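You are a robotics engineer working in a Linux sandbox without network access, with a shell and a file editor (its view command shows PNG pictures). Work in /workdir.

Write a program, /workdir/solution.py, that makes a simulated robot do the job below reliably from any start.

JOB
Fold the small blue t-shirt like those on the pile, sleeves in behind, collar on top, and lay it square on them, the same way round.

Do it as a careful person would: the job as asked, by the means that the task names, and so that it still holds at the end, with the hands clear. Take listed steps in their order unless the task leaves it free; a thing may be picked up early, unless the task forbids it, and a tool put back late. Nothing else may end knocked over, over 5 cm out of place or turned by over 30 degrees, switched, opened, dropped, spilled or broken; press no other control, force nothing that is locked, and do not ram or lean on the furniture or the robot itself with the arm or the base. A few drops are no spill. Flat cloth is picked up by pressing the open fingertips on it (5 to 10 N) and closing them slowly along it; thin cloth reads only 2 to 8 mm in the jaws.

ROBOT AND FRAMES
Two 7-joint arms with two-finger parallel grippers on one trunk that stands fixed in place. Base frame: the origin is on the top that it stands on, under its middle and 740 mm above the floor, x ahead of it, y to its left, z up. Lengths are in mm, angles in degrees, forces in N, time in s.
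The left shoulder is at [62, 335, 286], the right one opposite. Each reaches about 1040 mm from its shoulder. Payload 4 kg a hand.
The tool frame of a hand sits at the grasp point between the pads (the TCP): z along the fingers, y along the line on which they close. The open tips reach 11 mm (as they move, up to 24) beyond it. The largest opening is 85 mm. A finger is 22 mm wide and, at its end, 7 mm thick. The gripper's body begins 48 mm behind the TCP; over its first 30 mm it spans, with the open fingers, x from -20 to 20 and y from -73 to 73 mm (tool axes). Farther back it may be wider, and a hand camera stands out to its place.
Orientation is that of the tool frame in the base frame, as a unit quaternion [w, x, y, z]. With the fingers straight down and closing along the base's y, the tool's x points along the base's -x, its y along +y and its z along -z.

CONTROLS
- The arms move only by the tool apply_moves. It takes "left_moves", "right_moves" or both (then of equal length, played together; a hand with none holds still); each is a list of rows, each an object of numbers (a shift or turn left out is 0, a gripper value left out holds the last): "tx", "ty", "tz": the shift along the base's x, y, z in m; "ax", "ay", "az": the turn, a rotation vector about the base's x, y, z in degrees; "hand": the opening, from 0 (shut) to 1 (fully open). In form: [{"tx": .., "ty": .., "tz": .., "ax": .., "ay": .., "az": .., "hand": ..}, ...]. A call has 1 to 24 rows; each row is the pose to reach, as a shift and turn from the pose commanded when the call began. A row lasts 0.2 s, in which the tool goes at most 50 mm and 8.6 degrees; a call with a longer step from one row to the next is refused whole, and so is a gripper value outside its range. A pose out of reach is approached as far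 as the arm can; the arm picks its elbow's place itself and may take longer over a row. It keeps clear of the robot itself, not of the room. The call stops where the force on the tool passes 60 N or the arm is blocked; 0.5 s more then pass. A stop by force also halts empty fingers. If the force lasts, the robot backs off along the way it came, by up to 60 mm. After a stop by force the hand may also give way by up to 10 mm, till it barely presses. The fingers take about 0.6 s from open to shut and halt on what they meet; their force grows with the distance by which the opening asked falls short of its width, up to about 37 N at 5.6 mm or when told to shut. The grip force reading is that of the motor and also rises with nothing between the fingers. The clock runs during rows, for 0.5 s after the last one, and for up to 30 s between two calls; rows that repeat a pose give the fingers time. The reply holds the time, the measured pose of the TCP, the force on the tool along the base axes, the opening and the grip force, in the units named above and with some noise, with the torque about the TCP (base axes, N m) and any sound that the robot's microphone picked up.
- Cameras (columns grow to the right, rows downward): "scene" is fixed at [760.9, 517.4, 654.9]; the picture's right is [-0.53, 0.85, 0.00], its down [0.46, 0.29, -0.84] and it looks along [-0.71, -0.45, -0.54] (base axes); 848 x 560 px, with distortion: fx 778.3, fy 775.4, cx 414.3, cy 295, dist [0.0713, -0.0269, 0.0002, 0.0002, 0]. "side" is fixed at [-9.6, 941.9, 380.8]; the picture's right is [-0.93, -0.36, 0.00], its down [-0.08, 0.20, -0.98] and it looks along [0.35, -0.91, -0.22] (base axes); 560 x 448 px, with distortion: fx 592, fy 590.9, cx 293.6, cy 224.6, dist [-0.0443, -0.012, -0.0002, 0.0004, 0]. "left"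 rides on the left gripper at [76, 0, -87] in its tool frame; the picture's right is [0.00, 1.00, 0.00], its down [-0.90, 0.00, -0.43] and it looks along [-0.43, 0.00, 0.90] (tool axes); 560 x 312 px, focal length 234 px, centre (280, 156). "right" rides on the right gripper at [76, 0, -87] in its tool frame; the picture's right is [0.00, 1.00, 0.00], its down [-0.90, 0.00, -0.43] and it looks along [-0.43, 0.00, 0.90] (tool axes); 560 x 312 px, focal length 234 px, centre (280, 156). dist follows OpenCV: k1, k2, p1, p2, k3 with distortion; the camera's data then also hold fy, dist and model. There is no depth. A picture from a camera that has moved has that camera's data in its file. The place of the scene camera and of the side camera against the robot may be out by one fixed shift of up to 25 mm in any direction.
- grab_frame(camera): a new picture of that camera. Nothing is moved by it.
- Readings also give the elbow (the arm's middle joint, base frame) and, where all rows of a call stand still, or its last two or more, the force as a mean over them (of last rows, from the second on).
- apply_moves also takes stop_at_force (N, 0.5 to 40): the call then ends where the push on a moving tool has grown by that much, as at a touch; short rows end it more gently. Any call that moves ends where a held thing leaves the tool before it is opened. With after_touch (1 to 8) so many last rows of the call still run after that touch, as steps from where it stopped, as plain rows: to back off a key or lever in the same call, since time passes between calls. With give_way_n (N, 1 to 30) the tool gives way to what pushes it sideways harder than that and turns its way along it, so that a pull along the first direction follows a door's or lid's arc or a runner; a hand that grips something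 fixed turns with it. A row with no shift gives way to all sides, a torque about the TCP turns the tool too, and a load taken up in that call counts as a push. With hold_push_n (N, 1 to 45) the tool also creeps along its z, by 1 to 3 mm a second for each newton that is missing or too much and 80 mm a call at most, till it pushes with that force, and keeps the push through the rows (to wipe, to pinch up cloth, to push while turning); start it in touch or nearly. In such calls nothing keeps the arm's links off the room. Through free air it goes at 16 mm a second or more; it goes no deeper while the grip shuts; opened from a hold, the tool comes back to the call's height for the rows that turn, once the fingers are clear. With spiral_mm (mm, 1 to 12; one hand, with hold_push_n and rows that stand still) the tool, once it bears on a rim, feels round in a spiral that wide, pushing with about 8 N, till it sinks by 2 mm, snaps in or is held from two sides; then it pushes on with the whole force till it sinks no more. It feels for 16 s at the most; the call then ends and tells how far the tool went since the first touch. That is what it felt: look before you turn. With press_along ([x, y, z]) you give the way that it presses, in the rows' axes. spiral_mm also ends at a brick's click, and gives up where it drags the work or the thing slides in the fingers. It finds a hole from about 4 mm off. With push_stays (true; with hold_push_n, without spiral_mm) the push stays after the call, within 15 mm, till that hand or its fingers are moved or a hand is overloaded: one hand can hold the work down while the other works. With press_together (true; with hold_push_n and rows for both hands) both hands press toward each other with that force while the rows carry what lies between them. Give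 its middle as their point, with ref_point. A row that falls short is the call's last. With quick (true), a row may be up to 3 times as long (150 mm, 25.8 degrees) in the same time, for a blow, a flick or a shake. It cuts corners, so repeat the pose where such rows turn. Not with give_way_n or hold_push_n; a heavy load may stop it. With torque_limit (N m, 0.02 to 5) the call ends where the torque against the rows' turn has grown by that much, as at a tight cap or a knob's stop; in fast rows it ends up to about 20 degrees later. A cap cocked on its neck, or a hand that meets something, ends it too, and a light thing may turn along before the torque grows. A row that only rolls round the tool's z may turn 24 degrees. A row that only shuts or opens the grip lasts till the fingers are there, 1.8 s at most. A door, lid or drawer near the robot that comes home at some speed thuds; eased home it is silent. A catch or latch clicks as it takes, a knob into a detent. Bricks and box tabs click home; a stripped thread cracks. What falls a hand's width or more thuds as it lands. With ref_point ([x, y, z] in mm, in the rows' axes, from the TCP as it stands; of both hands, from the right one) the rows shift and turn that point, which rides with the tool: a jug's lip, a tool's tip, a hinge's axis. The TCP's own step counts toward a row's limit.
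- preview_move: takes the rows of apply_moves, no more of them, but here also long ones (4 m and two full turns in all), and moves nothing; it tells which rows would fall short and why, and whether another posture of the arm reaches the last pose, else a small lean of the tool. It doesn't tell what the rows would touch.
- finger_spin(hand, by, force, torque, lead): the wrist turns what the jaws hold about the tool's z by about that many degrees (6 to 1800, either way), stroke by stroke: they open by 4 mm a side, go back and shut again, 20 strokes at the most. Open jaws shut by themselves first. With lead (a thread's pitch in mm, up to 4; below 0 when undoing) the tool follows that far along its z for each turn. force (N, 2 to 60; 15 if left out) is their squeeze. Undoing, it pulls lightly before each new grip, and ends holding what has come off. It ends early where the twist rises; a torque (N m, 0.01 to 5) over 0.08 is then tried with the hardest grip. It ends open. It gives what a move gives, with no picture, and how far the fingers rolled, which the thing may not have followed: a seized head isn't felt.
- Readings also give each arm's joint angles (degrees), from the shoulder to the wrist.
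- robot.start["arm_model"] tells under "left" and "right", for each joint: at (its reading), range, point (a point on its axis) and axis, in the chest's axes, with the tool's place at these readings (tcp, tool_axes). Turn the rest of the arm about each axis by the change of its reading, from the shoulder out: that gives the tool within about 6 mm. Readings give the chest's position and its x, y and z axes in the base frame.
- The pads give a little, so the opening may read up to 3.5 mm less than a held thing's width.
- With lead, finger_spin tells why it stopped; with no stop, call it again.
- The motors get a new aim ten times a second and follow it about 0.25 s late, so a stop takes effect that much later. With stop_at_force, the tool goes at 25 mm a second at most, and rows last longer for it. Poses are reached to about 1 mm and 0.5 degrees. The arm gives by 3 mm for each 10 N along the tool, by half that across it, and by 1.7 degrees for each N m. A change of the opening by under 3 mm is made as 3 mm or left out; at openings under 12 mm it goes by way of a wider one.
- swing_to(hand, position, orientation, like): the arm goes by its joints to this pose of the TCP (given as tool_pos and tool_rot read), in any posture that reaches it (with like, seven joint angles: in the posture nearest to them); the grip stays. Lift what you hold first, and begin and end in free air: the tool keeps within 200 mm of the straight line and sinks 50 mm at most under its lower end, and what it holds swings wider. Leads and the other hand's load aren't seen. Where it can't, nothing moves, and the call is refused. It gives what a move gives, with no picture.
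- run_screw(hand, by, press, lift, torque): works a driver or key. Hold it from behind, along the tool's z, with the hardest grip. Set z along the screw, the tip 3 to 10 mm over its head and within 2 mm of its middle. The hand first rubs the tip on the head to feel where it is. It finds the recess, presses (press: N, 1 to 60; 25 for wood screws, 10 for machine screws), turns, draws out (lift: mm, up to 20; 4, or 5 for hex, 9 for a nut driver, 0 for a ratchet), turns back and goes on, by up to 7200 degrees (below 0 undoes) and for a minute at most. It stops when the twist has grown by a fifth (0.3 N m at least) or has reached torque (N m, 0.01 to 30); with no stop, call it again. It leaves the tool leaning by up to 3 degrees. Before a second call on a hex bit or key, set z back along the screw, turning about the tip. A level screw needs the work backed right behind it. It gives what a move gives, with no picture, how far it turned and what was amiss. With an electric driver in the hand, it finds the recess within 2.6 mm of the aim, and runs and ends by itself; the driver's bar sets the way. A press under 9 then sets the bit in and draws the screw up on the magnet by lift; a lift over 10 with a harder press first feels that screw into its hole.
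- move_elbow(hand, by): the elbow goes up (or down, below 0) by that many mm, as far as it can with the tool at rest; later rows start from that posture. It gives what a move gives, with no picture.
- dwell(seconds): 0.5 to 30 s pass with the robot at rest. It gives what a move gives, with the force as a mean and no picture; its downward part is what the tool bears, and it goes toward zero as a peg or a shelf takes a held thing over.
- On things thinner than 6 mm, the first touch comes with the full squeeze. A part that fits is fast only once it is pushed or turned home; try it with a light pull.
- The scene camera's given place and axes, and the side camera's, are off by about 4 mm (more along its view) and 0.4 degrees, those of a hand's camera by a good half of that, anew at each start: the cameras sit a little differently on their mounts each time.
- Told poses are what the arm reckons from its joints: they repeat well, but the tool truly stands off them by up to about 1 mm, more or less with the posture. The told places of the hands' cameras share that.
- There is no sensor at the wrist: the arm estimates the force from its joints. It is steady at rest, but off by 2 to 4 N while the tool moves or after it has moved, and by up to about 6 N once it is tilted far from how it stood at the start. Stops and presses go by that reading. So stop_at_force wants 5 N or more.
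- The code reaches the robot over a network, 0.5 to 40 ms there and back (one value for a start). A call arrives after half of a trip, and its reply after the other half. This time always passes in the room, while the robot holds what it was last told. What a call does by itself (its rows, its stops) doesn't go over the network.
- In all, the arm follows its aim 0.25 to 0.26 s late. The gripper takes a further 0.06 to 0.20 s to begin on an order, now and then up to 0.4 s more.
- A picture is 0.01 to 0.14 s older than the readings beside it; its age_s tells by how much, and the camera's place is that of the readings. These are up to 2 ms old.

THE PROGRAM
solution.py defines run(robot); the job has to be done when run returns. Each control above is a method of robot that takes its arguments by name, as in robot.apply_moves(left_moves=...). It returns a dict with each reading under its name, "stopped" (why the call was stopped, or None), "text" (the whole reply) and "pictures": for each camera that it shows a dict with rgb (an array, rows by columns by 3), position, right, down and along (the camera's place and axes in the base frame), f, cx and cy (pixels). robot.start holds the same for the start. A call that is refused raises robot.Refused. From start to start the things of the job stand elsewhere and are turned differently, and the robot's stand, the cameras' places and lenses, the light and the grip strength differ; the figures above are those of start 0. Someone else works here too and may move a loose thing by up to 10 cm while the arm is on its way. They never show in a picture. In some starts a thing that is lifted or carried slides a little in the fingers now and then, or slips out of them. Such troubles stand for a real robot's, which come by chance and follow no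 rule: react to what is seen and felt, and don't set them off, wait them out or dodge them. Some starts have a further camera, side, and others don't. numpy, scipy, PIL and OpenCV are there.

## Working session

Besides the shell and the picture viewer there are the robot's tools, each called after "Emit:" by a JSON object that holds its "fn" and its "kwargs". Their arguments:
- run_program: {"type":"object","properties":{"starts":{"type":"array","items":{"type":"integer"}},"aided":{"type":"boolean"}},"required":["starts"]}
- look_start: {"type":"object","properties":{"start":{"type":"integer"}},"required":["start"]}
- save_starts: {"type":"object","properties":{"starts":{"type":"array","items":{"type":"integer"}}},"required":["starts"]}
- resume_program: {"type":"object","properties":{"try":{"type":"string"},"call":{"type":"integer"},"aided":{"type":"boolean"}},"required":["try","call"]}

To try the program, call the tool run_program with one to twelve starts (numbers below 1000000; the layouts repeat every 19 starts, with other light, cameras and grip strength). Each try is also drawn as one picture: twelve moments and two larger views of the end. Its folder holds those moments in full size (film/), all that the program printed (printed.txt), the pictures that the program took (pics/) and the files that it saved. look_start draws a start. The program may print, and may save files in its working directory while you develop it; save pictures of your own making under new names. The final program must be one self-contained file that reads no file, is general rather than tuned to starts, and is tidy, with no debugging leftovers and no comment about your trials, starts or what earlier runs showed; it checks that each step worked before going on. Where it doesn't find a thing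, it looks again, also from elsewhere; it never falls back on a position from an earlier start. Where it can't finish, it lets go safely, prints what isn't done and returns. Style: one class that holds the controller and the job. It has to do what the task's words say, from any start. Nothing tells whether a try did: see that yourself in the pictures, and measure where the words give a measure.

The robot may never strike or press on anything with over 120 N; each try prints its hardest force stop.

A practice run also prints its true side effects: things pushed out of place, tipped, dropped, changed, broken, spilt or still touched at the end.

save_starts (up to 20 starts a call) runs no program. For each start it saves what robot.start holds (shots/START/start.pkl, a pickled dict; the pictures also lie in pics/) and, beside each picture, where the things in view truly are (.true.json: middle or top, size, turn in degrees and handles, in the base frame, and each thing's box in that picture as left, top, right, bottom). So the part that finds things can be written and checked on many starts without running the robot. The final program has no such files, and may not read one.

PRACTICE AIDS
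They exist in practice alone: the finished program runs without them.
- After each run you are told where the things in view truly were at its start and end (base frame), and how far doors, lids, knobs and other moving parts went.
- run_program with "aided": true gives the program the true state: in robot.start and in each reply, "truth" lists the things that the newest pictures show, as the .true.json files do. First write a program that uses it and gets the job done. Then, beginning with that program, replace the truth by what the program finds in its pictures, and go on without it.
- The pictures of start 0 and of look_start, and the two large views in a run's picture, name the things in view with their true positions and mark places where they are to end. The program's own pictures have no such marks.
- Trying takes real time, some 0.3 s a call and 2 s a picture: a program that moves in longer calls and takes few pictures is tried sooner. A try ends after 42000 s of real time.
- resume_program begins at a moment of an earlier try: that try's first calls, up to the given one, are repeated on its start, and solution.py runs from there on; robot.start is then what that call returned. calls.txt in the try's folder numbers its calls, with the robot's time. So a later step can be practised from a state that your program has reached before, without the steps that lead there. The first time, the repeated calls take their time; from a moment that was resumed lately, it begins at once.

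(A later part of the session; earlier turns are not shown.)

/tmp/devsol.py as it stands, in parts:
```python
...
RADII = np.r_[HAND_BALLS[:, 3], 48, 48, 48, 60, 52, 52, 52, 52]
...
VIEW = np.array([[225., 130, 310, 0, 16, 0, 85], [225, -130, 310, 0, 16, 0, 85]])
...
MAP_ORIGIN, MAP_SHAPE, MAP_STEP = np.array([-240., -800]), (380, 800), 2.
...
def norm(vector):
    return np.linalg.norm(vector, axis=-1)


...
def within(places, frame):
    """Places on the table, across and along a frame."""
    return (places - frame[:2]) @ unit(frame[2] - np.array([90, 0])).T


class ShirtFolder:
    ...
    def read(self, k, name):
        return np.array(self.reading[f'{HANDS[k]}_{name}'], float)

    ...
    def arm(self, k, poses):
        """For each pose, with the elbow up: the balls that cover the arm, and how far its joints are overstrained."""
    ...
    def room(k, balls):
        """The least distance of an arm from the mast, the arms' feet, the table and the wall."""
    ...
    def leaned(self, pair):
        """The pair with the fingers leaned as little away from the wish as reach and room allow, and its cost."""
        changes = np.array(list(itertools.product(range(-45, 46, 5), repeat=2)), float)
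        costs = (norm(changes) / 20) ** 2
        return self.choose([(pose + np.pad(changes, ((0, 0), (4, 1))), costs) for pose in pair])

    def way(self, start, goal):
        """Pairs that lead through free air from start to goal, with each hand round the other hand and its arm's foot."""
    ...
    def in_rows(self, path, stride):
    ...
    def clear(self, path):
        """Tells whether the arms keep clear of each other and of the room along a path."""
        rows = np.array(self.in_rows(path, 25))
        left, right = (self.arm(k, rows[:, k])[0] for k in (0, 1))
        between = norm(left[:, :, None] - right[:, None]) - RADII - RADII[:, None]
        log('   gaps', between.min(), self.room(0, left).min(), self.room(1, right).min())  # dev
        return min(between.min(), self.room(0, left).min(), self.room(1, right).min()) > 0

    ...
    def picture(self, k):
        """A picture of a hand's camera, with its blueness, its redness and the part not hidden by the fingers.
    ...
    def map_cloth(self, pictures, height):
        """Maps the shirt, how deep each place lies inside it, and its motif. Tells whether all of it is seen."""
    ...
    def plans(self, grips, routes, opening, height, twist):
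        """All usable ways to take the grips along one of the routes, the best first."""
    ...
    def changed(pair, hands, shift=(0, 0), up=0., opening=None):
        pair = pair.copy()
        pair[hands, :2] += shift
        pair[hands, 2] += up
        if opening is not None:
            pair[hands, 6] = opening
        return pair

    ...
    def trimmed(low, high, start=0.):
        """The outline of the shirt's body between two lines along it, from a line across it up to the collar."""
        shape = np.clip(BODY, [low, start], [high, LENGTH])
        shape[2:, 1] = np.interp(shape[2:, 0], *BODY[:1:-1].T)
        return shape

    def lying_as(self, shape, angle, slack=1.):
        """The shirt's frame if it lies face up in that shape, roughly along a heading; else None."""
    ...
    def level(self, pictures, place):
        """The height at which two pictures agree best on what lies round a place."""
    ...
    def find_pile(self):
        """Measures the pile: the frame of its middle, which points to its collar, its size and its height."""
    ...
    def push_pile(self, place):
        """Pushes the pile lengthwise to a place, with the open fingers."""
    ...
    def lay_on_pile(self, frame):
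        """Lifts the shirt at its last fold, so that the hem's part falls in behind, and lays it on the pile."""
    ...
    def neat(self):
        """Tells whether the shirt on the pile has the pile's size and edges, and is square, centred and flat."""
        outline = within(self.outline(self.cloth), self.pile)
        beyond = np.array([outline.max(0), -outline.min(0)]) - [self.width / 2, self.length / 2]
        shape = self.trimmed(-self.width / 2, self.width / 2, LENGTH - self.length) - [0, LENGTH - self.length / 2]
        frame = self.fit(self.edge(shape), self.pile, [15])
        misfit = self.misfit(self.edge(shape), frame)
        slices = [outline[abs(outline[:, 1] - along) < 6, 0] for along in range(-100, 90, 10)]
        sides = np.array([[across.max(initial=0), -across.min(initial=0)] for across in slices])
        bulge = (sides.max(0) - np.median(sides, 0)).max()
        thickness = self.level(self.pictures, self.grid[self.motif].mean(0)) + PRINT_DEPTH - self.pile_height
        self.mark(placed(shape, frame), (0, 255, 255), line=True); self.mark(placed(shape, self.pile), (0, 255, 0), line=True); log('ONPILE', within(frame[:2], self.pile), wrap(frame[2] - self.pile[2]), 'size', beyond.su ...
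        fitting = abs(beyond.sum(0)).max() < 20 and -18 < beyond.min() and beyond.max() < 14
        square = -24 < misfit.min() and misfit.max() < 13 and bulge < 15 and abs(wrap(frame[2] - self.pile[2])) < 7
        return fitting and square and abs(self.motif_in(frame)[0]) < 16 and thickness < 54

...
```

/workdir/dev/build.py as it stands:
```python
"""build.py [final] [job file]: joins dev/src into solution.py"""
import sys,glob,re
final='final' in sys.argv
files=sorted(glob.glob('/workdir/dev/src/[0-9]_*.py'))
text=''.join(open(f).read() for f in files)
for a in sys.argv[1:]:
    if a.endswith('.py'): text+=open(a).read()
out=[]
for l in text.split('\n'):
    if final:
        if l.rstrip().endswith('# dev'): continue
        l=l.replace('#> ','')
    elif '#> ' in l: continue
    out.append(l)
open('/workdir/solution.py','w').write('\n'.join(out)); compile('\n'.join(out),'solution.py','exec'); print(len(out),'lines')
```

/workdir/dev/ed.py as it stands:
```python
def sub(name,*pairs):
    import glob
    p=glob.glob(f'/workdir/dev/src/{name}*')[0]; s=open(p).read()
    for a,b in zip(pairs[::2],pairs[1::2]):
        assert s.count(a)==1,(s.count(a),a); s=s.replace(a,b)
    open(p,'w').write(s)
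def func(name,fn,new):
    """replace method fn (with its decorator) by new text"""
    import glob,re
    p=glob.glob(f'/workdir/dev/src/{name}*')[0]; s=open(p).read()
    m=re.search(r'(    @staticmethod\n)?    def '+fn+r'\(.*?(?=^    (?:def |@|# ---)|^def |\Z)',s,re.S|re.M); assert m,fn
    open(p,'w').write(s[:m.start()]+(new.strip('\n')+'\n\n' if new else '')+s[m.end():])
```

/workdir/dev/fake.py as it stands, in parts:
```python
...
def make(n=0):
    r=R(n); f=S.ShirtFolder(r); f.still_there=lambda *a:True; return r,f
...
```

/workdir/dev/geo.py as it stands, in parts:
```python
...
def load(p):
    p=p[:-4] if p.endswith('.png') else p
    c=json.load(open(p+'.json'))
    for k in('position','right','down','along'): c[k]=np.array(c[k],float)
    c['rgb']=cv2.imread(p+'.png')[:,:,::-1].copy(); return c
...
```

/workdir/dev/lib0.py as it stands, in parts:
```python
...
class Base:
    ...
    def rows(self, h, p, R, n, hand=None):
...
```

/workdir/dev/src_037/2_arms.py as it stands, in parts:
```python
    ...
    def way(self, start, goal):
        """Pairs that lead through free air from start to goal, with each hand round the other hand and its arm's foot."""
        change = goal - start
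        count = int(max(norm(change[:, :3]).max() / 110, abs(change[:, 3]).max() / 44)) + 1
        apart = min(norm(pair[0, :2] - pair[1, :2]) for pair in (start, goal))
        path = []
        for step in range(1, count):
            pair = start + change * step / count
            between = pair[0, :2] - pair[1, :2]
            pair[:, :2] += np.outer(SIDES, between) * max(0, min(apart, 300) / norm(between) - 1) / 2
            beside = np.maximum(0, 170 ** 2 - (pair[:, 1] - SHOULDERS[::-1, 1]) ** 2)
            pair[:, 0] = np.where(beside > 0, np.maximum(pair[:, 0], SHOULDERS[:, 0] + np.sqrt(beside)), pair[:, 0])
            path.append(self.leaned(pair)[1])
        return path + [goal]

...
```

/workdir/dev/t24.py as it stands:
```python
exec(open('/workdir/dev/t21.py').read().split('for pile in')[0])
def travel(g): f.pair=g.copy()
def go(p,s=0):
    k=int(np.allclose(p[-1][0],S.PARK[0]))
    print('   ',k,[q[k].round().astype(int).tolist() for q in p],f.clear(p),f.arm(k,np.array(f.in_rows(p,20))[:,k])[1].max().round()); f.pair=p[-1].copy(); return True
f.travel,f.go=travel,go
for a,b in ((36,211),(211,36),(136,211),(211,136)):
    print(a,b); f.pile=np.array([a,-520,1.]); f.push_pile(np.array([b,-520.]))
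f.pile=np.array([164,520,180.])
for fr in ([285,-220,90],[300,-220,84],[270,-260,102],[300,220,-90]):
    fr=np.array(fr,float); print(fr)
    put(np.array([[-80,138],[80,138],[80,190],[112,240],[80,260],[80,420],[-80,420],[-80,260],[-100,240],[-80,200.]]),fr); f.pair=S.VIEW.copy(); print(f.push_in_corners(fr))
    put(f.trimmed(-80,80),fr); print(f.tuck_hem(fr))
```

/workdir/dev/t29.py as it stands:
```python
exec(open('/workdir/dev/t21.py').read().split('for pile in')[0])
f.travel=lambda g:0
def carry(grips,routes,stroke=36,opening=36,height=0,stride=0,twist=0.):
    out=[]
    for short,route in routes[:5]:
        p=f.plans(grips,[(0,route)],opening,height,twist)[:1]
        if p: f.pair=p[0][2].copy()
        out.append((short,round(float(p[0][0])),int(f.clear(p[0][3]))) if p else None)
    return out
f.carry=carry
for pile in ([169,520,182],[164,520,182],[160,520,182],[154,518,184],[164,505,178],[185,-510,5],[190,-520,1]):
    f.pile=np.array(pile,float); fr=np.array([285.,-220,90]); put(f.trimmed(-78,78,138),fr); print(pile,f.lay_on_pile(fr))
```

View /workdir/pics/m.png

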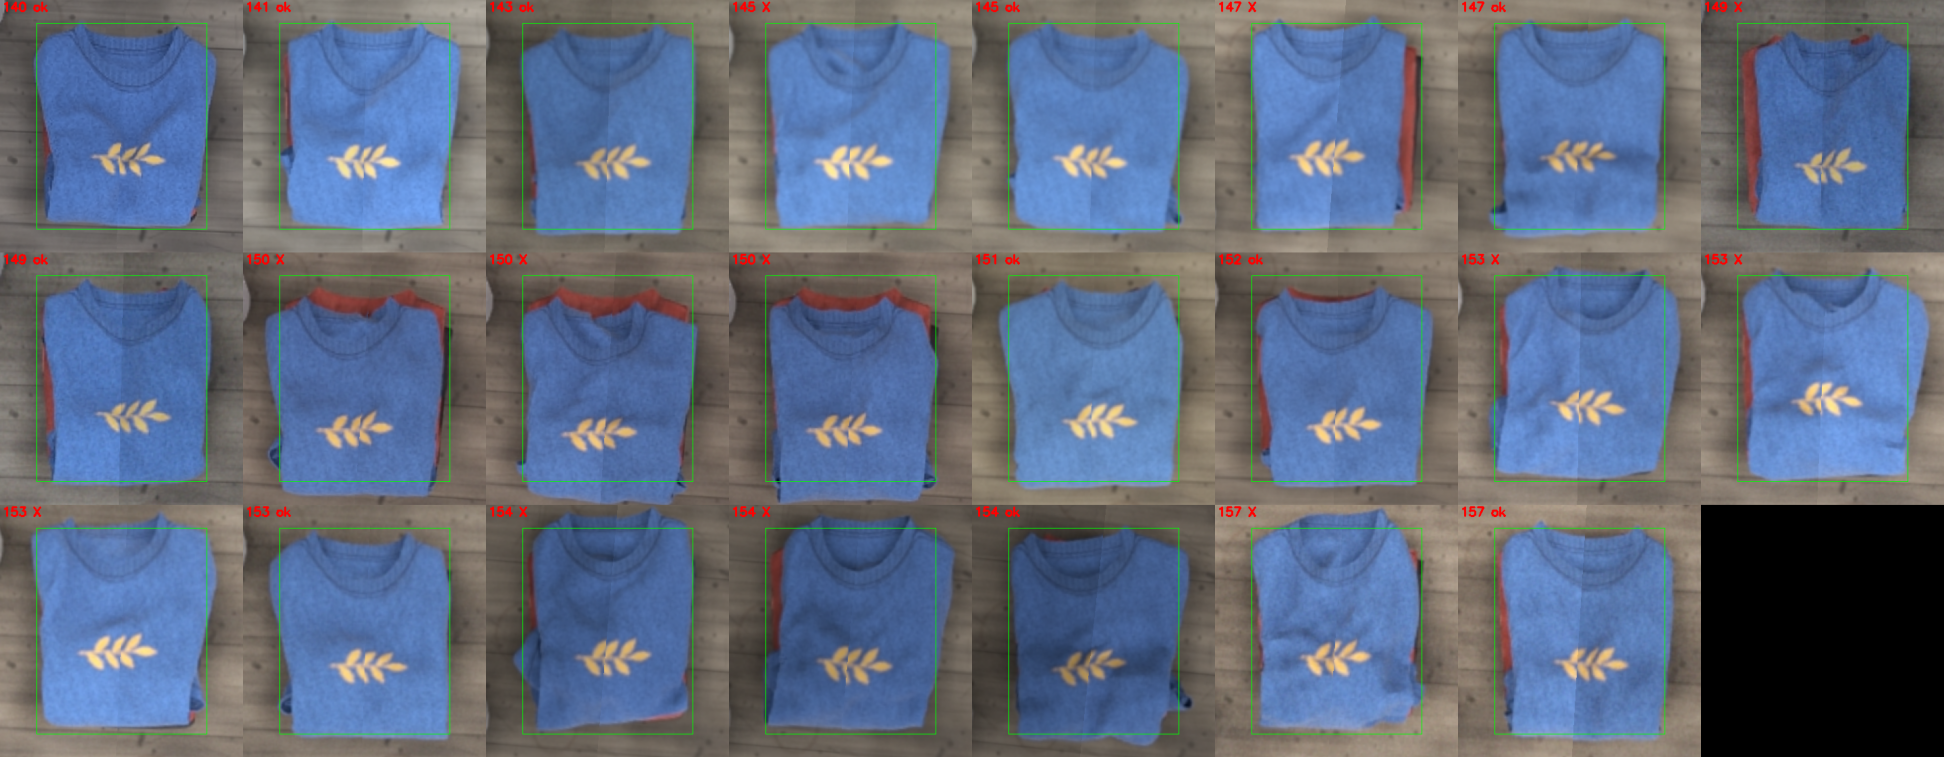

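```bash
cd /workdir/dev; cat fake.py | head -70; head -c 600 ../runs/037_start150/printed.txt; python3 - <<'E'
import glob,json,numpy as np
d='/workdir/runs/037_start150'
P=sorted([p for p in glob.glob(d+'/pics/*t.json')],key=lambda p:int(p.split('/')[-1].split('_')[0]))
print(len(P))
for p in P[:110]:
    j=json.load(open(p)); print(p.split('/')[-1][:-5],np.round(j['position']).astype(int).tolist(),end=' | ')
E
```

```text
"""kinematic stand-in: real pictures are replayed, arms tracked by DLS"""
import sys,pickle,numpy as np,os
sys.path.insert(0,'/workdir'); sys.path.insert(0,'/workdir/dev')
import solution as S, kin, geo, core2
from scipy.spatial.transform import Rotation as Rot
np.set_printoptions(suppress=True,linewidth=200,precision=2)
os.makedirs('/tmp/w',exist_ok=True); os.chdir('/tmp/w')
def show(*a): print(*[np.round(x).astype(int).tolist() if isinstance(x, np.ndarray) else round(float(x), 2) if isinstance(x, (float, np.floating)) else x for x in a])
S.log=show
class R:
    class Refused(Exception): pass
    def __init__(s,n=0):
        s.start=pickle.load(open(f'/workdir/shots/{n}/start.pkl','rb')); s.d=dict(s.start,text=''); s.b=core2.Core(s)
    def set(s,d,h,p,Q,q,i):
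        q,e=kin.track(s.b,h,q,p,Q.as_matrix()); x,y,z,w=Q.as_quat()
        if e>2: d['text']+=f' XXX {h} short row {i} {p.round()} {e:.0f} {q.round()}'
        d.update({h+'_tool_pos':p.round(1),h+'_tool_rot':[w,x,y,z],h+'_joint angles':q,h+'_elbow':s.b.chain(h,q)[0][3]})
    def swing_to(s,hand,position,orientation,like):
        s.set(s.d,hand,np.array(position),Rot.from_quat(np.roll(orientation,-1)),like,0); return dict(s.d)
    def preview_move(s,lim=None,**k):
        d=dict(s.d,text='')
        for h in S.HANDS:
            pp=p0=np.array(d[h+'_tool_pos']); Qp=Q0=Rot.from_quat(np.roll(d[h+'_tool_rot'],-1))
            for i,r in enumerate(k.get(h+'_moves',[])):
                p=p0+1000*np.array([r['tx'],r['ty'],r['tz']]); Q=Rot.from_rotvec([r['ax'],r['ay'],r['az']],degrees=True)*Q0
                if lim: assert np.linalg.norm(p-pp)<=50*lim and np.degrees((Q*Qp.inv()).magnitude())<=8.6*lim,'row too long'
                s.set(d,h,p,Q,d[h+'_joint angles'],i); pp,Qp=p,Q
                if 'hand' in r: d[h+'_width']=max(3,85*r['hand'])
        d['clock']+=.5+.2*max(len(v) for v in k.values() if isinstance(v,list))
        return d
    def apply_moves(s,quick=False,**k):
        s.d=s.preview_move(3 if quick else 1,**k); return dict(s.d)
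    def grab_frame(s,camera): return dict(s.d,pictures={camera:geo.load(s.file)})
def make(n=0):
    r=R(n); f=S.ShirtFolder(r); f.still_there=lambda *a:True; return r,f
def see(r,f,files,h=5.):
    ps=[]; keep=f.pair.copy(); f.pair[:,6]=85
    for x in files: r.file=x; ps.append(f.picture(0))
    f.pair=keep; ok=f.map_cloth(ps,h); f.snap(h); return ok
def looks(d):
    """picture files of each look of a run folder"""
    import glob,json
    out=[]
    for f in sorted(glob.glob(d+'/pics/*t.png')):
        if '/000_' in f: continue
        p=json.load(open(f[:-3]+'json'))['position']
        if p[2]<330: continue
        if 'left' in f and p[2]<420: out.append([])
        if out: out[-1].append(f)
    return out
def sheet(ims,w,out='/workdir/pics/m.png'):
    import cv2
    cols=1960//w; flat=[]
    for name,im in ims:
        im=im[70:385,230:770]; im=cv2.resize(im,(w,w*315//540),interpolation=cv2.INTER_AREA if w<540 else cv2.INTER_CUBIC); cv2.putText(im,name,(2,14),0,.5,(0,0,255),2); flat.append(im)
    flat+=[np.zeros_like(flat[0])]*(-len(flat)%cols)
    cv2.imwrite(out,np.vstack([np.hstack(flat[i:i+cols]) for i in range(0,len(flat),cols)]))
The fold did not come out neatly: beginning again.
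The fold did not come out neatly: beginning again.
The fold did not come out neatly: beginning again.
Not done: the shirt lies on the pile, but not neatly.
281
000_left [329, 479, 403] | 000_right [295, 63, 322] | 005_left [296, 500, 471] | 006_right [296, -500, 471] | 009_left [219, 460, 457] | 011_left [220, 579, 458] | 017_left [267, 129, 437] | 018_right [268, -130, 437] | 024_right [245, 312, 213] | 040_left [267, 132, 438] | 041_right [267, -130, 438] | 047_left [337, 372, 210] | 048_right [118, 99, 225] | 059_left [267, 130, 438] | 060_right [268, -131, 437] | 064_right [430, 110, 225] | 065_left [185, 81, 215] | 074_left [267, 131, 438] | 075_right [266, -131, 436] | 079_left [234, 122, 206] | 080_right [65, -118, 237] | 090_left [266, 132, 438] | 091_right [267, -132, 436] | 097_right [463, -6, 226] | 098_left [289, 155, 226] | 109_left [268, 132, 437] | 110_right [268, -131, 437] | 117_left [238, 180, 225] | 118_right [460, -39, 225] | 127_left [267, 129, 438] | 128_right [268, -131, 438] | 135_left [307, -192, 226] | 152_left [268, 131, 438] | 153_right [267, -131, 437] | 158_right [350, -372, 210] | 159_left [371, -191, 226] | 173_left [267, 129, 438] | 174_right [267, -131, 436] | 181_left [334, -80, 228] | 193_left [267, 130, 439] | 194_right [267, -130, 438] | 199_right [329, -385, 205] | 200_left [438, -116, 226] | 212_left [267, 131, 438] | 213_right [267, -131, 437] | 217_left [-49, 86, 204] | 218_right [252, -75, 218] | 227_left [268, 130, 437] | 228_right [267, -131, 439] | 232_left [162, -231, 224] | 233_right [376, -88, 226] | 239_left [267, 132, 438] | 240_right [266, -131, 439] | 245_left [124, -230, 226] | 246_right [338, -108, 226] | 253_left [266, 131, 438] | 254_right [267, -131, 438] | 263_left [56, 115, 238] | 264_right [218, -118, 204] | 277_left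 [266, 130, 437] | 278_right [268, -130, 438] | 286_left [463, 76, 226] | 287_right [287, -169, 226] | 295_left [267, 131, 439] | 296_right [268, -129, 438] | 300_left [378, 96, 230] | 301_right [153, 272, 228] | 308_left [268, 130, 438] | 309_right [267, -131, 437] | 313_right [332, -286, 223] | 314_left [349, 126, 224] | 321_left [266, 131, 438] | 322_right [267, -130, 437] | 325_right [264, -286, 232] | 326_left [263, 100, 216] | 332_left [267, 131, 437] | 333_right [267, -130, 437] | 340_left [153, -96, 205] | 341_right [456, -91, 216] | 352_left [267, 129, 438] | 353_right [268, -130, 437] | 358_left [213, 459, 458] | 360_left [213, 580, 458] | 366_right [159, -52, 217] | 367_left [458, -44, 223] | 376_left [215, 460, 458] | 378_left [215, 579, 459] | 385_left [267, 130, 438] | 386_right [268, -131, 437] | 388_left [269, 130, 504] | 389_right [269, -132, 504] | 393_left [373, 361, 526] | 394_right [374, -360, 525] | 397_left [215, 459, 459] | 399_left [216, 580, 458] | 402_left [254, 457, 270] | 418_left [268, 130, 438] | 419_right [267, -130, 438] | 424_right [346, -272, 214] | 431_left [266, 131, 438] | 432_right [267, -130, 437] | 438_left [178, -336, 205] | 454_left [267, 129, 438] | 455_right [268, -130, 438] | 460_right [298, -276, 194] | 461_left [146, 14, 226] | 469_left [268, 131, 437] | 470_right [268, -131, 437] | 473_right [267, -70, 225] | 474_left [442, 188, 225] | 
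```

```bash
cd /workdir/dev; sed -n 352,380p ../runs/037_start150/calls.txt | tr '\n' ';'; python3 build.py; cat > t30.py <<'E'
from fake import *
r,f=make(0); f.mark=lambda *a,**k:0; f.snap=lambda *a:0
d='/workdir/runs/037_start150/pics/'
def pics(*names):
    out=[]
    for n in names: r.file=d+n+'.png'; f.pair[:,6]=85; out.append(f.picture(0))
    return out
ps=pics('358_left','360_left'); f.view_pile=lambda m:ps; f.pile_sightings=lambda:[np.array([165,520.])]; f.find_pile()
f.map_cloth(pics('352_left','353_right'),8)
half=f.width/2-14
fr=f.lying_as(f.trimmed(-half,half,(S.LENGTH-f.length)/2+30),90,1.5); print(fr)
f.fetch_pile=lambda:0; f.travel=lambda g:0
def carry(grips,routes,stroke=36,opening=36,height=0,stride=0,twist=0.):
    print(grips)
    for short,route in routes:
        for p in f.plans(grips,[(0,route)],opening,height,twist):
            f.pair=p[2].copy(); print(short,round(float(p[0])),p[1],p[2].round().tolist(),f.clear(p[3]))
f.carry=carry; f.lay_on_pile(fr)
E
python3 t30.py
```

```text
352 723.7 s apply_moves;353 727.2 s apply_moves;354 729.4 s apply_moves;355 732.3 s move_elbow;356 741.1 s swing_to;357 742.4 s apply_moves;358 743.8 s apply_moves;359 745.3 s apply_moves;360 746.1 s apply_moves;361 748.3 s move_elbow;362 749.9 s swing_to;363 750.6 s apply_moves;364 750.6 s grab_frame;365 750.6 s grab_frame;366 756.3 s apply_moves;367 759.3 s swing_to;368 760.0 s apply_moves;369 760.0 s preview_move;370 760.0 s grab_frame;371 763.3 s apply_moves;372 765.1 s move_elbow;373 765.9 s move_elbow;374 773.1 s swing_to;375 773.8 s apply_moves;376 773.8 s grab_frame;377 773.8 s grab_frame;378 780.0 s swing_to;379 784.1 s apply_moves;380 788.7 s swing_to;1164 lines
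PILE [168, 520] 181.44 33 190.96 230.51
  lying [317, -262, 92] wrong 0.24 0.38 motif [0, -1] [-1, 3, 4, 1, -3, -4, 1, 4, 3, -1, -3, -6, -6, -5, 2, -2, 0, 2, 2, 2, -4, -5, -4, -3, -2, 7, 4, 1]
[ 316.98 -262.21   91.57]
[(array([238.64, -49.79]), np.float64(91.57283607002196), (-8, 8)), (array([382.53, -45.84]), np.float64(91.57283607002196), (-8, 8))]
   gaps 14.43 18.28 6.25
0 25 [1, 0] [[378.0, -46.0, -3.0, 6.0, -9.0, -1.0, 56.0], [242.0, -49.0, -3.0, 10.0, 6.0, 1.0, 56.0]] True
   gaps 14.43 18.28 7.17
5 16 [1, 0] [[378.0, -46.0, -3.0, 6.0, -9.0, -1.0, 56.0], [242.0, -49.0, -3.0, 10.0, 6.0, 1.0, 56.0]] True
   gaps 14.43 18.28 10.62
10 15 [1, 0] [[378.0, -46.0, -3.0, 6.0, -9.0, -1.0, 56.0], [242.0, -49.0, -3.0, 10.0, 6.0, 1.0, 56.0]] True
   gaps 14.43 18.28 14.89
16 13 [1, 0] [[378.0, -46.0, -3.0, 6.0, -9.0, -1.0, 56.0], [242.0, -49.0, -3.0, 10.0, 6.0, 1.0, 56.0]] True
   gaps 14.43 18.28 15.47
24 12 [1, 0] [[378.0, -46.0, -3.0, 6.0, -9.0, -1.0, 56.0], [242.0, -49.0, -3.0, 10.0, 6.0, 1.0, 56.0]] True
   gaps 14.43 18.28 18.03
40 8 [1, 0] [[378.0, -46.0, -3.0, 6.0, -9.0, -1.0, 56.0], [242.0, -49.0, -3.0, 10.0, 6.0, 1.0, 56.0]] True
   gaps 14.43 18.28 39.98
120 7 [1, 0] [[378.0, -46.0, -3.0, 6.0, -9.0, -1.0, 56.0], [242.0, -49.0, -3.0, 10.0, 6.0, 1.0, 56.0]] True
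   gaps 20.22 25.05 8.79
120 15 [1, 0] [[383.0, -46.0, -4.0, 2.0, 0.0, 0.0, 56.0], [240.0, -50.0, -4.0, 182.0, 3.0, 0.0, 56.0]] True
   gaps 15.26 22.48 9.83
120 18 [1, 0] [[378.0, -46.0, -3.0, -174.0, -9.0, -1.0, 56.0], [243.0, -50.0, -3.0, 174.0, 9.0, -1.0, 56.0]] True
   gaps 14.43 18.28 50.19
140 7 [1, 0] [[378.0, -46.0, -3.0, 6.0, -9.0, -1.0, 56.0], [242.0, -49.0, -3.0, 10.0, 6.0, 1.0, 56.0]] True
   gaps 20.22 25.05 18.95
140 14 [1, 0] [[383.0, -46.0, -4.0, 2.0, 0.0, 0.0, 56.0], [240.0, -50.0, -4.0, 182.0, 3.0, 0.0, 56.0]] True
   gaps 15.26 22.48 18.44
140 18 [1, 0] [[378.0, -46.0, -3.0, -174.0, -9.0, -1.0, 56.0], [243.0, -50.0, -3.0, 174.0, 9.0, -1.0, 56.0]] True
```

```bash
cd /workdir/dev; python3 - <<'E'
import glob
d='/workdir/runs/037_start150'
P=[p.split('/')[-1][:-5] for p in sorted([p for p in glob.glob(d+'/pics/*t.json') if '/000_' not in p],key=lambda p:int(p.split('/')[-1].split('_')[0]))]
L=open(d+'/calls.txt').read().split('\n'); i=0; out=[]
for l in L:
    if 'grab_frame' in l: l+=' '+P[i]; i+=1
    out.append(l)
a=[n for n,l in enumerate(out) if '352_left' in l][0]
print('\n'.join(out[a:a+42]))
E
```

```text
302 611.0 s grab_frame 352_left
303 611.0 s grab_frame 353_right
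304 619.2 s swing_to
305 624.8 s swing_to
306 625.5 s apply_moves
307 625.5 s grab_frame 358_left
308 626.6 s apply_moves
309 626.7 s grab_frame 360_left
310 635.5 s swing_to
311 640.9 s swing_to
312 641.6 s apply_moves
313 655.5 s apply_moves
314 655.5 s preview_move
315 655.5 s grab_frame 366_right
316 655.6 s grab_frame 367_left
317 657.8 s apply_moves
318 659.0 s apply_moves
319 664.4 s apply_moves
320 667.7 s apply_moves
321 670.0 s apply_moves
322 675.9 s swing_to
323 680.6 s apply_moves
324 680.6 s grab_frame 376_left
325 682.3 s apply_moves
326 682.3 s grab_frame 378_left
327 691.8 s swing_to
328 693.0 s apply_moves
329 694.5 s apply_moves
330 695.2 s apply_moves
331 696.0 s apply_moves
332 696.0 s grab_frame 385_left
333 696.0 s grab_frame 386_right
334 697.3 s apply_moves
335 697.3 s grab_frame 388_left
336 697.4 s grab_frame 389_right
337 701.9 s swing_to
338 703.6 s apply_moves
339 704.3 s apply_moves
340 704.3 s grab_frame 393_left
341 704.4 s grab_frame 394_right
342 708.8 s swing_to
343 709.9 s apply_moves
```

```bash
cd /workdir/dev; sed -i 's/f.pair=p\[2\].copy(); print(.*/f.pair=p[2].copy(); f.pair=p[3][0].copy(); print(short,round(float(p[0])),p[1],len(f.in_rows(p[3][1:]+p[3][-1:],45)))/' t30.py; python3 t30.py | tail -13; python3 - <<'E'
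import glob
for n in (140,141,143,152):
    L=open(f'/workdir/runs/037_start{n}/calls.txt').read().strip().split('\n')
    a=[i for i,l in enumerate(L) if 'preview' in l][-1]
    t=[float(l.split()[1]) for l in L]
    print(n,[(L[i].split()[3][:5],round(t[i]-t[i-1],1)) for i in range(a-1,a+12)])
E
```

```text
[(array([238.64, -49.79]), np.float64(91.57283607002196), (-8, 8)), (array([382.53, -45.84]), np.float64(91.57283607002196), (-8, 8))]
0 25 [1, 0] 39
5 16 [1, 0] 39
10 15 [1, 0] 39
16 13 [1, 0] 39
24 12 [1, 0] 37
40 8 [1, 0] 37
120 7 [1, 0] 38
120 15 [1, 0] 38
120 18 [1, 0] 38
140 7 [1, 0] 38
140 14 [1, 0] 38
140 18 [1, 0] 38
140 [('apply', 8.9), ('previ', 0.0), ('grab_', 0.0), ('grab_', 0.1), ('apply', 2.4), ('apply', 0.8), ('apply', 5.5), ('apply', 3.4), ('apply', 1.6), ('swing', 4.7), ('apply', 2.9), ('grab_', 0.1), ('apply', 1.1)]
141 [('apply', 9.0), ('previ', 0.0), ('grab_', 0.0), ('grab_', 0.1), ('apply', 2.1), ('apply', 0.7), ('apply', 5.6), ('apply', 3.7), ('apply', 1.6), ('swing', 5.3), ('apply', 2.9), ('grab_', 0.0), ('apply', 1.2)]
143 [('apply', 2.1), ('previ', 0.0), ('grab_', 0.0), ('grab_', 0.1), ('apply', 3.0), ('apply', 0.8), ('apply', 5.6), ('apply', 3.7), ('apply', 2.4), ('swing', 5.4), ('apply', 3.7), ('grab_', 0.0), ('apply', 1.7)]
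152 [('apply', 12.6), ('previ', 0.0), ('grab_', 0.0), ('grab_', 0.1), ('apply', 3.4), ('apply', 0.7), ('apply', 5.4), ('apply', 4.1), ('apply', 2.4), ('swing', 5.3), ('apply', 4.7), ('grab_', 0.0), ('apply', 1.0)]
```

```bash
cd /workdir/dev; python3 - <<'E'
s=open('t30.py').read().split('def carry(')[0]
s+='''
f.pair=S.VIEW.copy()
clear=f.clear
def cl(path):
    ok=clear(path); rows=np.array(f.in_rows(path,25)); L,R=(f.arm(k,rows[:,k])[0] for k in (0,1))
    b=(S.norm(L[:,:,None]-R[:,None])-S.RADII-S.RADII[:,None]).min((1,2)); print(ok,len(rows),[int(x.argmin()) for x in (b,f.room(0,L),f.room(1,R))], [p.round().astype(int).tolist() for p in path[-5:]] if not ok else ''); return False
f.clear=cl; f.lay_on_pile(fr)
'''
open('t31.py','w').write(s)
E
python3 t31.py | cut -c1-420
```

```text
PILE [168, 520] 181.44 33 190.96 230.51
  lying [317, -262, 92] wrong 0.24 0.38 motif [0, -1] [-1, 3, 4, 1, -3, -4, 1, 4, 3, -1, -3, -6, -6, -5, 2, -2, 0, 2, 2, 2, -4, -5, -4, -3, -2, 7, 4, 1]
[ 316.98 -262.21   91.57]
  carry [[239.0, -50.0], [383.0, -46.0]] plans [(21.2, [1, 0]), (24.7, [1, 0]), (24.8, [1, 0]), (29.4, [1, 0]), (35.8, [1, 0]), (47.9, [1, 0])] took 5.73
   gaps -4.6 15.96 7.17
False 92 [12, 17, 70] [[[244, 597, 68, 92, 0, 0, 0], [248, 447, 72, 92, -6, 21, 0]], [[255, 597, 68, 92, 0, 0, 22], [259, 447, 72, 92, -6, 21, 22]], [[266, 597, 68, 92, 0, 0, 22], [270, 447, 72, 92, -6, 21, 22]], [[266, 597, 103, 92, 0, 0, 40], [270, 447, 107, 92, -6, 21, 40]], [[266, 597, 193, 92, 0, 0, 40], [270, 447, 197, 92, -6, 26, 40]]]
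   gaps -4.6 15.96 6.25
False 94 [12, 17, 72] [[[239, 597, 68, 92, 0, 0, 0], [243, 447, 72, 92, -6, 21, 0]], [[250, 597, 68, 92, 0, 0, 22], [254, 447, 72, 92, -6, 21, 22]], [[261, 597, 68, 92, 0, 0, 22], [265, 447, 72, 92, -6, 21, 22]], [[261, 597, 103, 92, 0, 0, 40], [265, 447, 107, 92, -6, 21, 40]], [[261, 597, 193, 92, 0, 0, 40], [265, 447, 197, 92, -6, 26, 40]]]
   gaps -4.6 15.96 10.62
False 92 [12, 17, 70] [[[249, 597, 68, 92, 0, 0, 0], [253, 447, 72, 92, -6, 21, 0]], [[260, 597, 68, 92, 0, 0, 22], [264, 447, 72, 92, -6, 21, 22]], [[271, 597, 68, 92, 0, 0, 22], [275, 448, 72, 92, -6, 21, 22]], [[271, 597, 103, 92, 0, 0, 40], [275, 448, 107, 92, -6, 21, 40]], [[271, 597, 193, 92, 0, 0, 40], [275, 448, 197, 92, -6, 26, 40]]]
   gaps -4.6 15.96 14.89
False 92 [12, 17, 70] [[[255, 597, 68, 92, 0, 0, 0], [259, 447, 72, 92, -5, 21, 0]], [[266, 597, 68, 92, 0, 0, 22], [270, 447, 72, 92, -5, 21, 22]], [[277, 598, 68, 92, 0, 0, 22], [281, 448, 72, 92, -5, 21, 22]], [[277, 598, 103, 92, 0, 0, 40], [281, 448, 107, 92, -5, 21, 40]], [[277, 598, 193, 92, 0, 0, 40], [281, 448, 197, 92, -5, 26, 40]]]
   gaps -4.6 15.96 15.47
False 92 [12, 17, 70] [[[263, 597, 68, 92, 0, 0, 0], [267, 447, 72, 92, -4, 21, 0]], [[274, 597, 68, 92, 0, 0, 22], [278, 448, 72, 92, -4, 21, 22]], [[285, 598, 68, 92, 0, 0, 22], [289, 448, 72, 92, 1, 21, 22]], [[285, 598, 103, 92, 0, 0, 40], [289, 448, 107, 92, 1, 21, 40]], [[285, 598, 193, 92, 0, 0, 40], [289, 448, 197, 92, 1, 26, 40]]]
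   gaps -4.6 15.96 18.03
False 92 [12, 17, 68] [[[279, 598, 68, 92, 0, 0, 0], [283, 448, 72, 92, -2, 21, 0]], [[290, 598, 68, 92, 0, 0, 22], [294, 448, 72, 92, -2, 21, 22]], [[301, 598, 68, 92, 0, 0, 22], [305, 448, 72, 92, 3, 21, 22]], [[301, 598, 103, 92, 0, 0, 40], [305, 448, 107, 92, 3, 21, 40]], [[301, 598, 193, 92, 0, 0, 40], [305, 448, 197, 92, 3, 26, 40]]]
   gaps -4.6 15.96 39.98
False 88 [12, 17, 66] [[[359, 600, 68, 92, 0, 0, 0], [363, 450, 73, 92, 7, 23, 0]], [[370, 600, 68, 92, 0, 0, 22], [374, 450, 73, 92, 7, 23, 22]], [[381, 600, 68, 92, 0, 0, 22], [385, 450, 73, 92, 12, 23, 22]], [[381, 600, 103, 92, 0, 0, 40], [385, 450, 108, 92, 12, 23, 40]], [[381, 600, 193, 92, 0, 0, 40], [385, 450, 198, 92, 12, 28, 40]]]
   gaps 20.22 25.05 8.79
True 88 [34, 22, 67] 
   gaps 11.42 22.48 9.83
True 89 [21, 32, 68] 
   gaps -4.6 15.96 50.19
False 87 [12, 17, 65] [[[379, 600, 68, 92, 0, 0, 0], [383, 450, 73, 92, 12, 23, 0]], [[390, 600, 68, 92, 0, 0, 22], [394, 450, 73, 92, 12, 23, 22]], [[401, 601, 68, 92, 0, 0, 22], [405, 451, 73, 92, 12, 23, 22]], [[401, 601, 103, 92, 0, 0, 40], [405, 451, 108, 92, 12, 23, 40]], [[401, 601, 193, 92, 0, 0, 40], [405, 451, 198, 92, 12, 28, 40]]]
   gaps 20.22 25.05 18.95
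True 87 [34, 22, 65] 
   gaps 11.42 22.48 18.44
True 88 [21, 32, 66] 
```

```bash
cd /workdir/dev; python3 - <<'E'
s=open('t30.py').read().split('def carry(')[0]
s+='''
f.pair=S.VIEW.copy()
def gap(rows):
    L,R=(f.arm(k,np.array(rows)[:,k])[0] for k in (0,1)); g=(S.norm(L[:,:,None]-R[:,None])-S.RADII-S.RADII[:,None]); return g.min((1,2)).round().astype(int).tolist(),[divmod(int(x.argmin()),19) for x in g]
def carry(grips,routes,stroke=36,opening=36,height=0,stride=0,twist=0.):
    _,hands,grasp,path=f.plans(grips,routes[:1],opening,height,twist)[0]
    hover=f.leaned(f.changed(grasp,hands,up=115))[1]
    w=f.way(f.pair,hover)
    for p in w: print(p.round().astype(int).tolist(),gap([p]))
    print(gap(f.in_rows(w,25)))
f.carry=carry; f.lay_on_pile(fr)
'''
open('t32.py','w').write(s)
E
python3 t32.py | cut -c1-420
```

```text
PILE [168, 520] 181.44 33 190.96 230.51
  lying [317, -262, 92] wrong 0.24 0.38 motif [0, -1] [-1, 3, 4, 1, -3, -4, 1, 4, 3, -1, -3, -6, -6, -5, 2, -2, 0, 2, 2, 2, -4, -5, -4, -3, -2, 7, 4, 1]
[ 316.98 -262.21   91.57]
[[276, 71, 244, 2, 9, 1, 75], [231, -103, 244, 3, 16, -1, 75]] ([53], [(2, 3)])
[[330, 16, 178, 4, 3, 3, 66], [233, -79, 178, 6, 16, -3, 66]] ([22], [(4, 6)])
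[[378, -46, 112, 6, -4, 4, 56], [242, -49, 112, 10, 16, -4, 56]] ([23], [(5, 6)])
([107, 91, 76, 63, 53, 53, 52, 44, 32, 22, 7, -4, -5, 6, 23], [(2, 3), (2, 3), (2, 3), (2, 3), (2, 3), (2, 3), (2, 3), (2, 6), (4, 6), (4, 6), (5, 6), (5, 6), (5, 6), (5, 6), (5, 6)])
```

```bash
cd /workdir/dev; python3 - <<'E'
from ed import *
sub('2','''        apart = min(norm(pair[0, :2] - pair[1, :2]) for pair in (start, goal))
''','''        apart = np.clip(min(norm(pair[0, :2] - pair[1, :2]) for pair in (start, goal)), 175 if goal[:, 6].all() else 0, 300)
''','max(0, min(apart, 300) / norm(between) - 1) / 2','max(0, apart / norm(between) - 1) / 2')
E
python3 build.py; python3 t32.py | cut -c1-220; sed -i 's/^for pile in .*/for pile in ([169,520,182],[164,520,182],[160,520,182],[154,518,184],[148,520,182],[142,520,182],[164,505,178],[164,535,182],[164,520,190],[164,520,172],[185,-510,5],[190,-520,1],[190,-535,-5]):/' t29.py; python3 t29.py
```

```text
1164 lines
PILE [168, 520] 181.44 33 190.96 230.51
  lying [317, -262, 92] wrong 0.24 0.38 motif [0, -1] [-1, 3, 4, 1, -3, -4, 1, 4, 3, -1, -3, -6, -6, -5, 2, -2, 0, 2, 2, 2, -4, -5, -4, -3, -2, 7, 4, 1]
[ 316.98 -262.21   91.57]
[[276, 71, 244, 2, 9, 1, 75], [231, -103, 244, 3, 16, -1, 75]] ([53], [(2, 3)])
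[[344, 29, 178, 4, 3, 3, 66], [219, -93, 178, 6, 16, -3, 66]] ([57], [(5, 6)])
[[378, -46, 112, 6, -4, 4, 56], [242, -49, 112, 10, 16, -4, 56]] ([23], [(5, 6)])
([107, 91, 76, 63, 53, 60, 67, 63, 60, 57, 36, 19, 9, 11, 23], [(2, 3), (2, 3), (2, 3), (2, 3), (2, 3), (2, 3), (2, 6), (2, 6), (4, 6), (5, 6), (5, 6), (5, 6), (5, 6), (5, 6), (5, 6)])
[169, 520, 182] [(0, 13, 1), (5, 12, 1), (10, 11, 1), (16, 10, 1), (24, 9, 1)]
[164, 520, 182] [(0, 14, 1), (5, 13, 1), (10, 12, 1), (16, 11, 1), (24, 10, 1)]
[160, 520, 182] [(0, 35, 1), (5, 15, 1), (10, 13, 1), (16, 12, 1), (24, 10, 1)]
[154, 518, 184] [None, (5, 48, 1), (10, 26, 1), (16, 15, 1), (24, 13, 1)]
[148, 520, 182] [None, None, (10, 35, 1), (16, 16, 1), (24, 12, 1)]
[142, 520, 182] [None, None, None, (16, 36, 1), (24, 14, 1)]
[164, 505, 178] [None, (5, 42, 1), (10, 22, 1), (16, 15, 1), (24, 13, 1)]
[164, 535, 182] [(0, 23, 1), (5, 13, 1), (10, 11, 1), (16, 9, 1), (24, 8, 1)]
[164, 520, 190] [None, (5, 32, 1), (10, 16, 1), (16, 13, 1), (24, 11, 1)]
[164, 520, 172] [None, (5, 55, 1), (10, 22, 1), (16, 13, 1), (24, 11, 1)]
[185, -510, 5] [(0, 6, 1), (5, 6, 1), (10, 6, 1), (16, 5, 1), (24, 5, 1)]
[190, -520, 1] [(0, 6, 1), (5, 6, 1), (10, 6, 1), (16, 6, 1), (24, 6, 1)]
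[190, -535, -5] [(0, 6, 1), (5, 6, 1), (10, 6, 1), (16, 6, 1), (24, 6, 1)]
```

```bash
cd /workdir/dev; python3 - <<'E'
s=open('t24.py').read().split('for a,b in')[0]+'''
for a,b in ((150,172),(140,172),(120,172),(172,120)):
    for y,an in ((520,182),(505,175)):
        print(a,b,y); f.pile=np.array([a,y,an],float); f.push_pile(np.array([b,y],float))
'''
open('t33.py','w').write(s)
E
python3 t33.py | cut -c1-200
```

```text
150 172 520
    0 [[-2, 515, 148, 182, 6, 0, 85]] True 0.0
    0 [[-2, 515, -4, 182, 21, 1, 85], [48, 516, -3, 182, 30, 1, 85]] True 2.0
    0 [[20, 515, 0, 182, 27, 1, 85], [20, 515, 149, 182, 9, 0, 85]] True 1.0
150 172 505
    0 [[-2, 518, 148, 175, 6, -1, 85]] True 0.0
    0 [[-2, 518, -5, 175, 18, -2, 85], [48, 514, -3, 175, 27, -2, 85]] True 0.0
    0 [[20, 516, -1, 175, 21, -2, 85], [20, 516, 149, 175, 9, -1, 85]] True 3.0
140 172 520
    0 [[-12, 515, 148, 182, 6, 0, 85]] True 0.0
    0 [[-12, 515, -4, 182, 21, 1, 85], [48, 517, -3, 182, 30, 1, 85]] True 0.0
    0 [[20, 516, 0, 182, 27, 1, 85], [20, 516, 149, 182, 12, 0, 85]] True 0.0
140 172 505
    0 [[-12, 518, 148, 175, 6, -1, 85]] True 0.0
    0 [[-12, 518, -5, 175, 18, -2, 85], [48, 513, -3, 175, 27, -2, 85]] True 0.0
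    0 [[20, 516, -1, 175, 24, -2, 85], [20, 516, 149, 175, 12, -1, 85]] True 0.0
120 172 520
    0 [[-32, 515, 148, 182, 6, 0, 85]] True 0.0
    0 [[-32, 515, -5, 182, 15, 1, 85], [48, 517, -3, 182, 30, 1, 85]] True 0.0
    0 [[20, 516, 0, 182, 27, 1, 85], [20, 516, 150, 182, 15, 1, 85]] True 0.0
120 172 505
    0 [[-32, 518, 148, 175, 6, -1, 85]] True 0.0
    0 [[-32, 518, -6, 175, 12, -1, 85], [48, 511, -3, 175, 27, -2, 85]] True 0.0
    0 [[20, 514, -1, 175, 24, -2, 85], [20, 514, 150, 175, 15, -1, 85]] True 0.0
172 120 520
    0 [[324, 525, 148, 2, -6, 0, 85]] True 0.0
    0 [[324, 525, -7, 2, -6, 0, 85], [244, 523, -5, 2, -18, -1, 85]] True 0.0
    0 [[272, 524, -2, 2, -15, -1, 85], [272, 524, 150, 2, -15, -1, 85]] True 0.0
172 120 505
    0 [[324, 492, 148, -5, -6, 1, 85]] True 0.0
    0 [[324, 492, -7, -5, -6, 1, 85], [244, 499, -5, -5, -18, 2, 85]] True 0.0
    0 [[272, 496, -2, -5, -15, 1, 85], [272, 496, 150, -5, -15, 1, 85]] True 0.0
```

```bash
cd /workdir/dev; python3 - <<'E'
from ed import *
sub('7','''        thickness = self.level(''','''        core = ndimage.distance_transform_edt(self.depth < 20) * MAP_STEP
        ear = core[self.cloth & (within(self.grid, self.pile)[..., 1] < 60)].max() - 20
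        thickness = self.level(''',"'bulge', bulge,","'bulge', bulge, 'ear', ear,")
E
python3 t27.py 037 | sed 's/pile.*size/size/; s/motif.*//'
```

```text
140 True size [12, -5] beyond [10, -1, 3, -4] misfit [-17, 7] bulge 11 ear 4 
141 True size [7, -2] beyond [9, -1, -2, -1] misfit [-14, 2] bulge 11 ear 6 
143 True size [2, 2] beyond [1, -4, 1, 5] misfit [-18, 3] bulge 12 ear 5 
145 False size [12, -1] beyond [15, 0, -3, -1] misfit [-15, 7] bulge 7 ear 6 
145 True size [11, 3] beyond [10, 0, 1, 3] misfit [-11, 7] bulge 7 ear 10 
147 False size [-19, 7] beyond [-19, 6, 0, 2] misfit [-19, 3] bulge 5 ear 6 
147 True size [3, 12] beyond [-1, 3, 4, 9] misfit [-13, 8] bulge 11 ear 11 
149 False size [-19, -13] beyond [2, -11, -21, -1] misfit [-16, -3] bulge 5 ear 8 
149 True size [-4, -2] beyond [5, -6, -9, 3] misfit [-14, 3] bulge 7 ear 6 
150 False size [7, -11] beyond [-8, -26, 15, 15] misfit [-15, 4] bulge 6 ear 4 
150 False size [9, -3] beyond [4, -28, 5, 25] misfit [-14, 4] bulge 9 ear 7 
150 False size [-3, -4] beyond [1, -27, -5, 23] misfit [-14, 4] bulge 7 ear 8 
151 True size [14, 0] beyond [4, -7, 10, 7] misfit [-11, 8] bulge 13 ear 4 
152 True size [2, -11] beyond [10, -15, -7, 5] misfit [-17, 3] bulge 6 ear 6 
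153 False size [21, 4] beyond [16, 9, 5, -5] misfit [-13, 9] bulge 18 ear 3 
153 False size [15, 3] beyond [22, 6, -7, -3] misfit [-12, 9] bulge 9 ear 7 
153 False size [14, 6] beyond [9, 15, 5, -9] misfit [-14, 7] bulge 13 ear 8 
153 True size [11, 0] beyond [0, -5, 11, 5] misfit [-14, 9] bulge 11 ear 7 
154 False size [9, 16] beyond [0, 21, 9, -4] misfit [-14, 13] bulge 22 ear 8 
154 False size [20, 7] beyond [19, 12, 0, -5] misfit [-11, 13] bulge 18 ear 6 
154 True size [10, 12] beyond [13, 0, -3, 12] misfit [-21, 9] bulge 8 ear 15 
157 False size [-3, 13] beyond [0, 19, -2, -6] misfit [-15, 14] bulge 9 ear 8 
157 True size [-4, 11] beyond [7, 5, -11, 6] misfit [-14, 7] bulge 4 ear 6 
```

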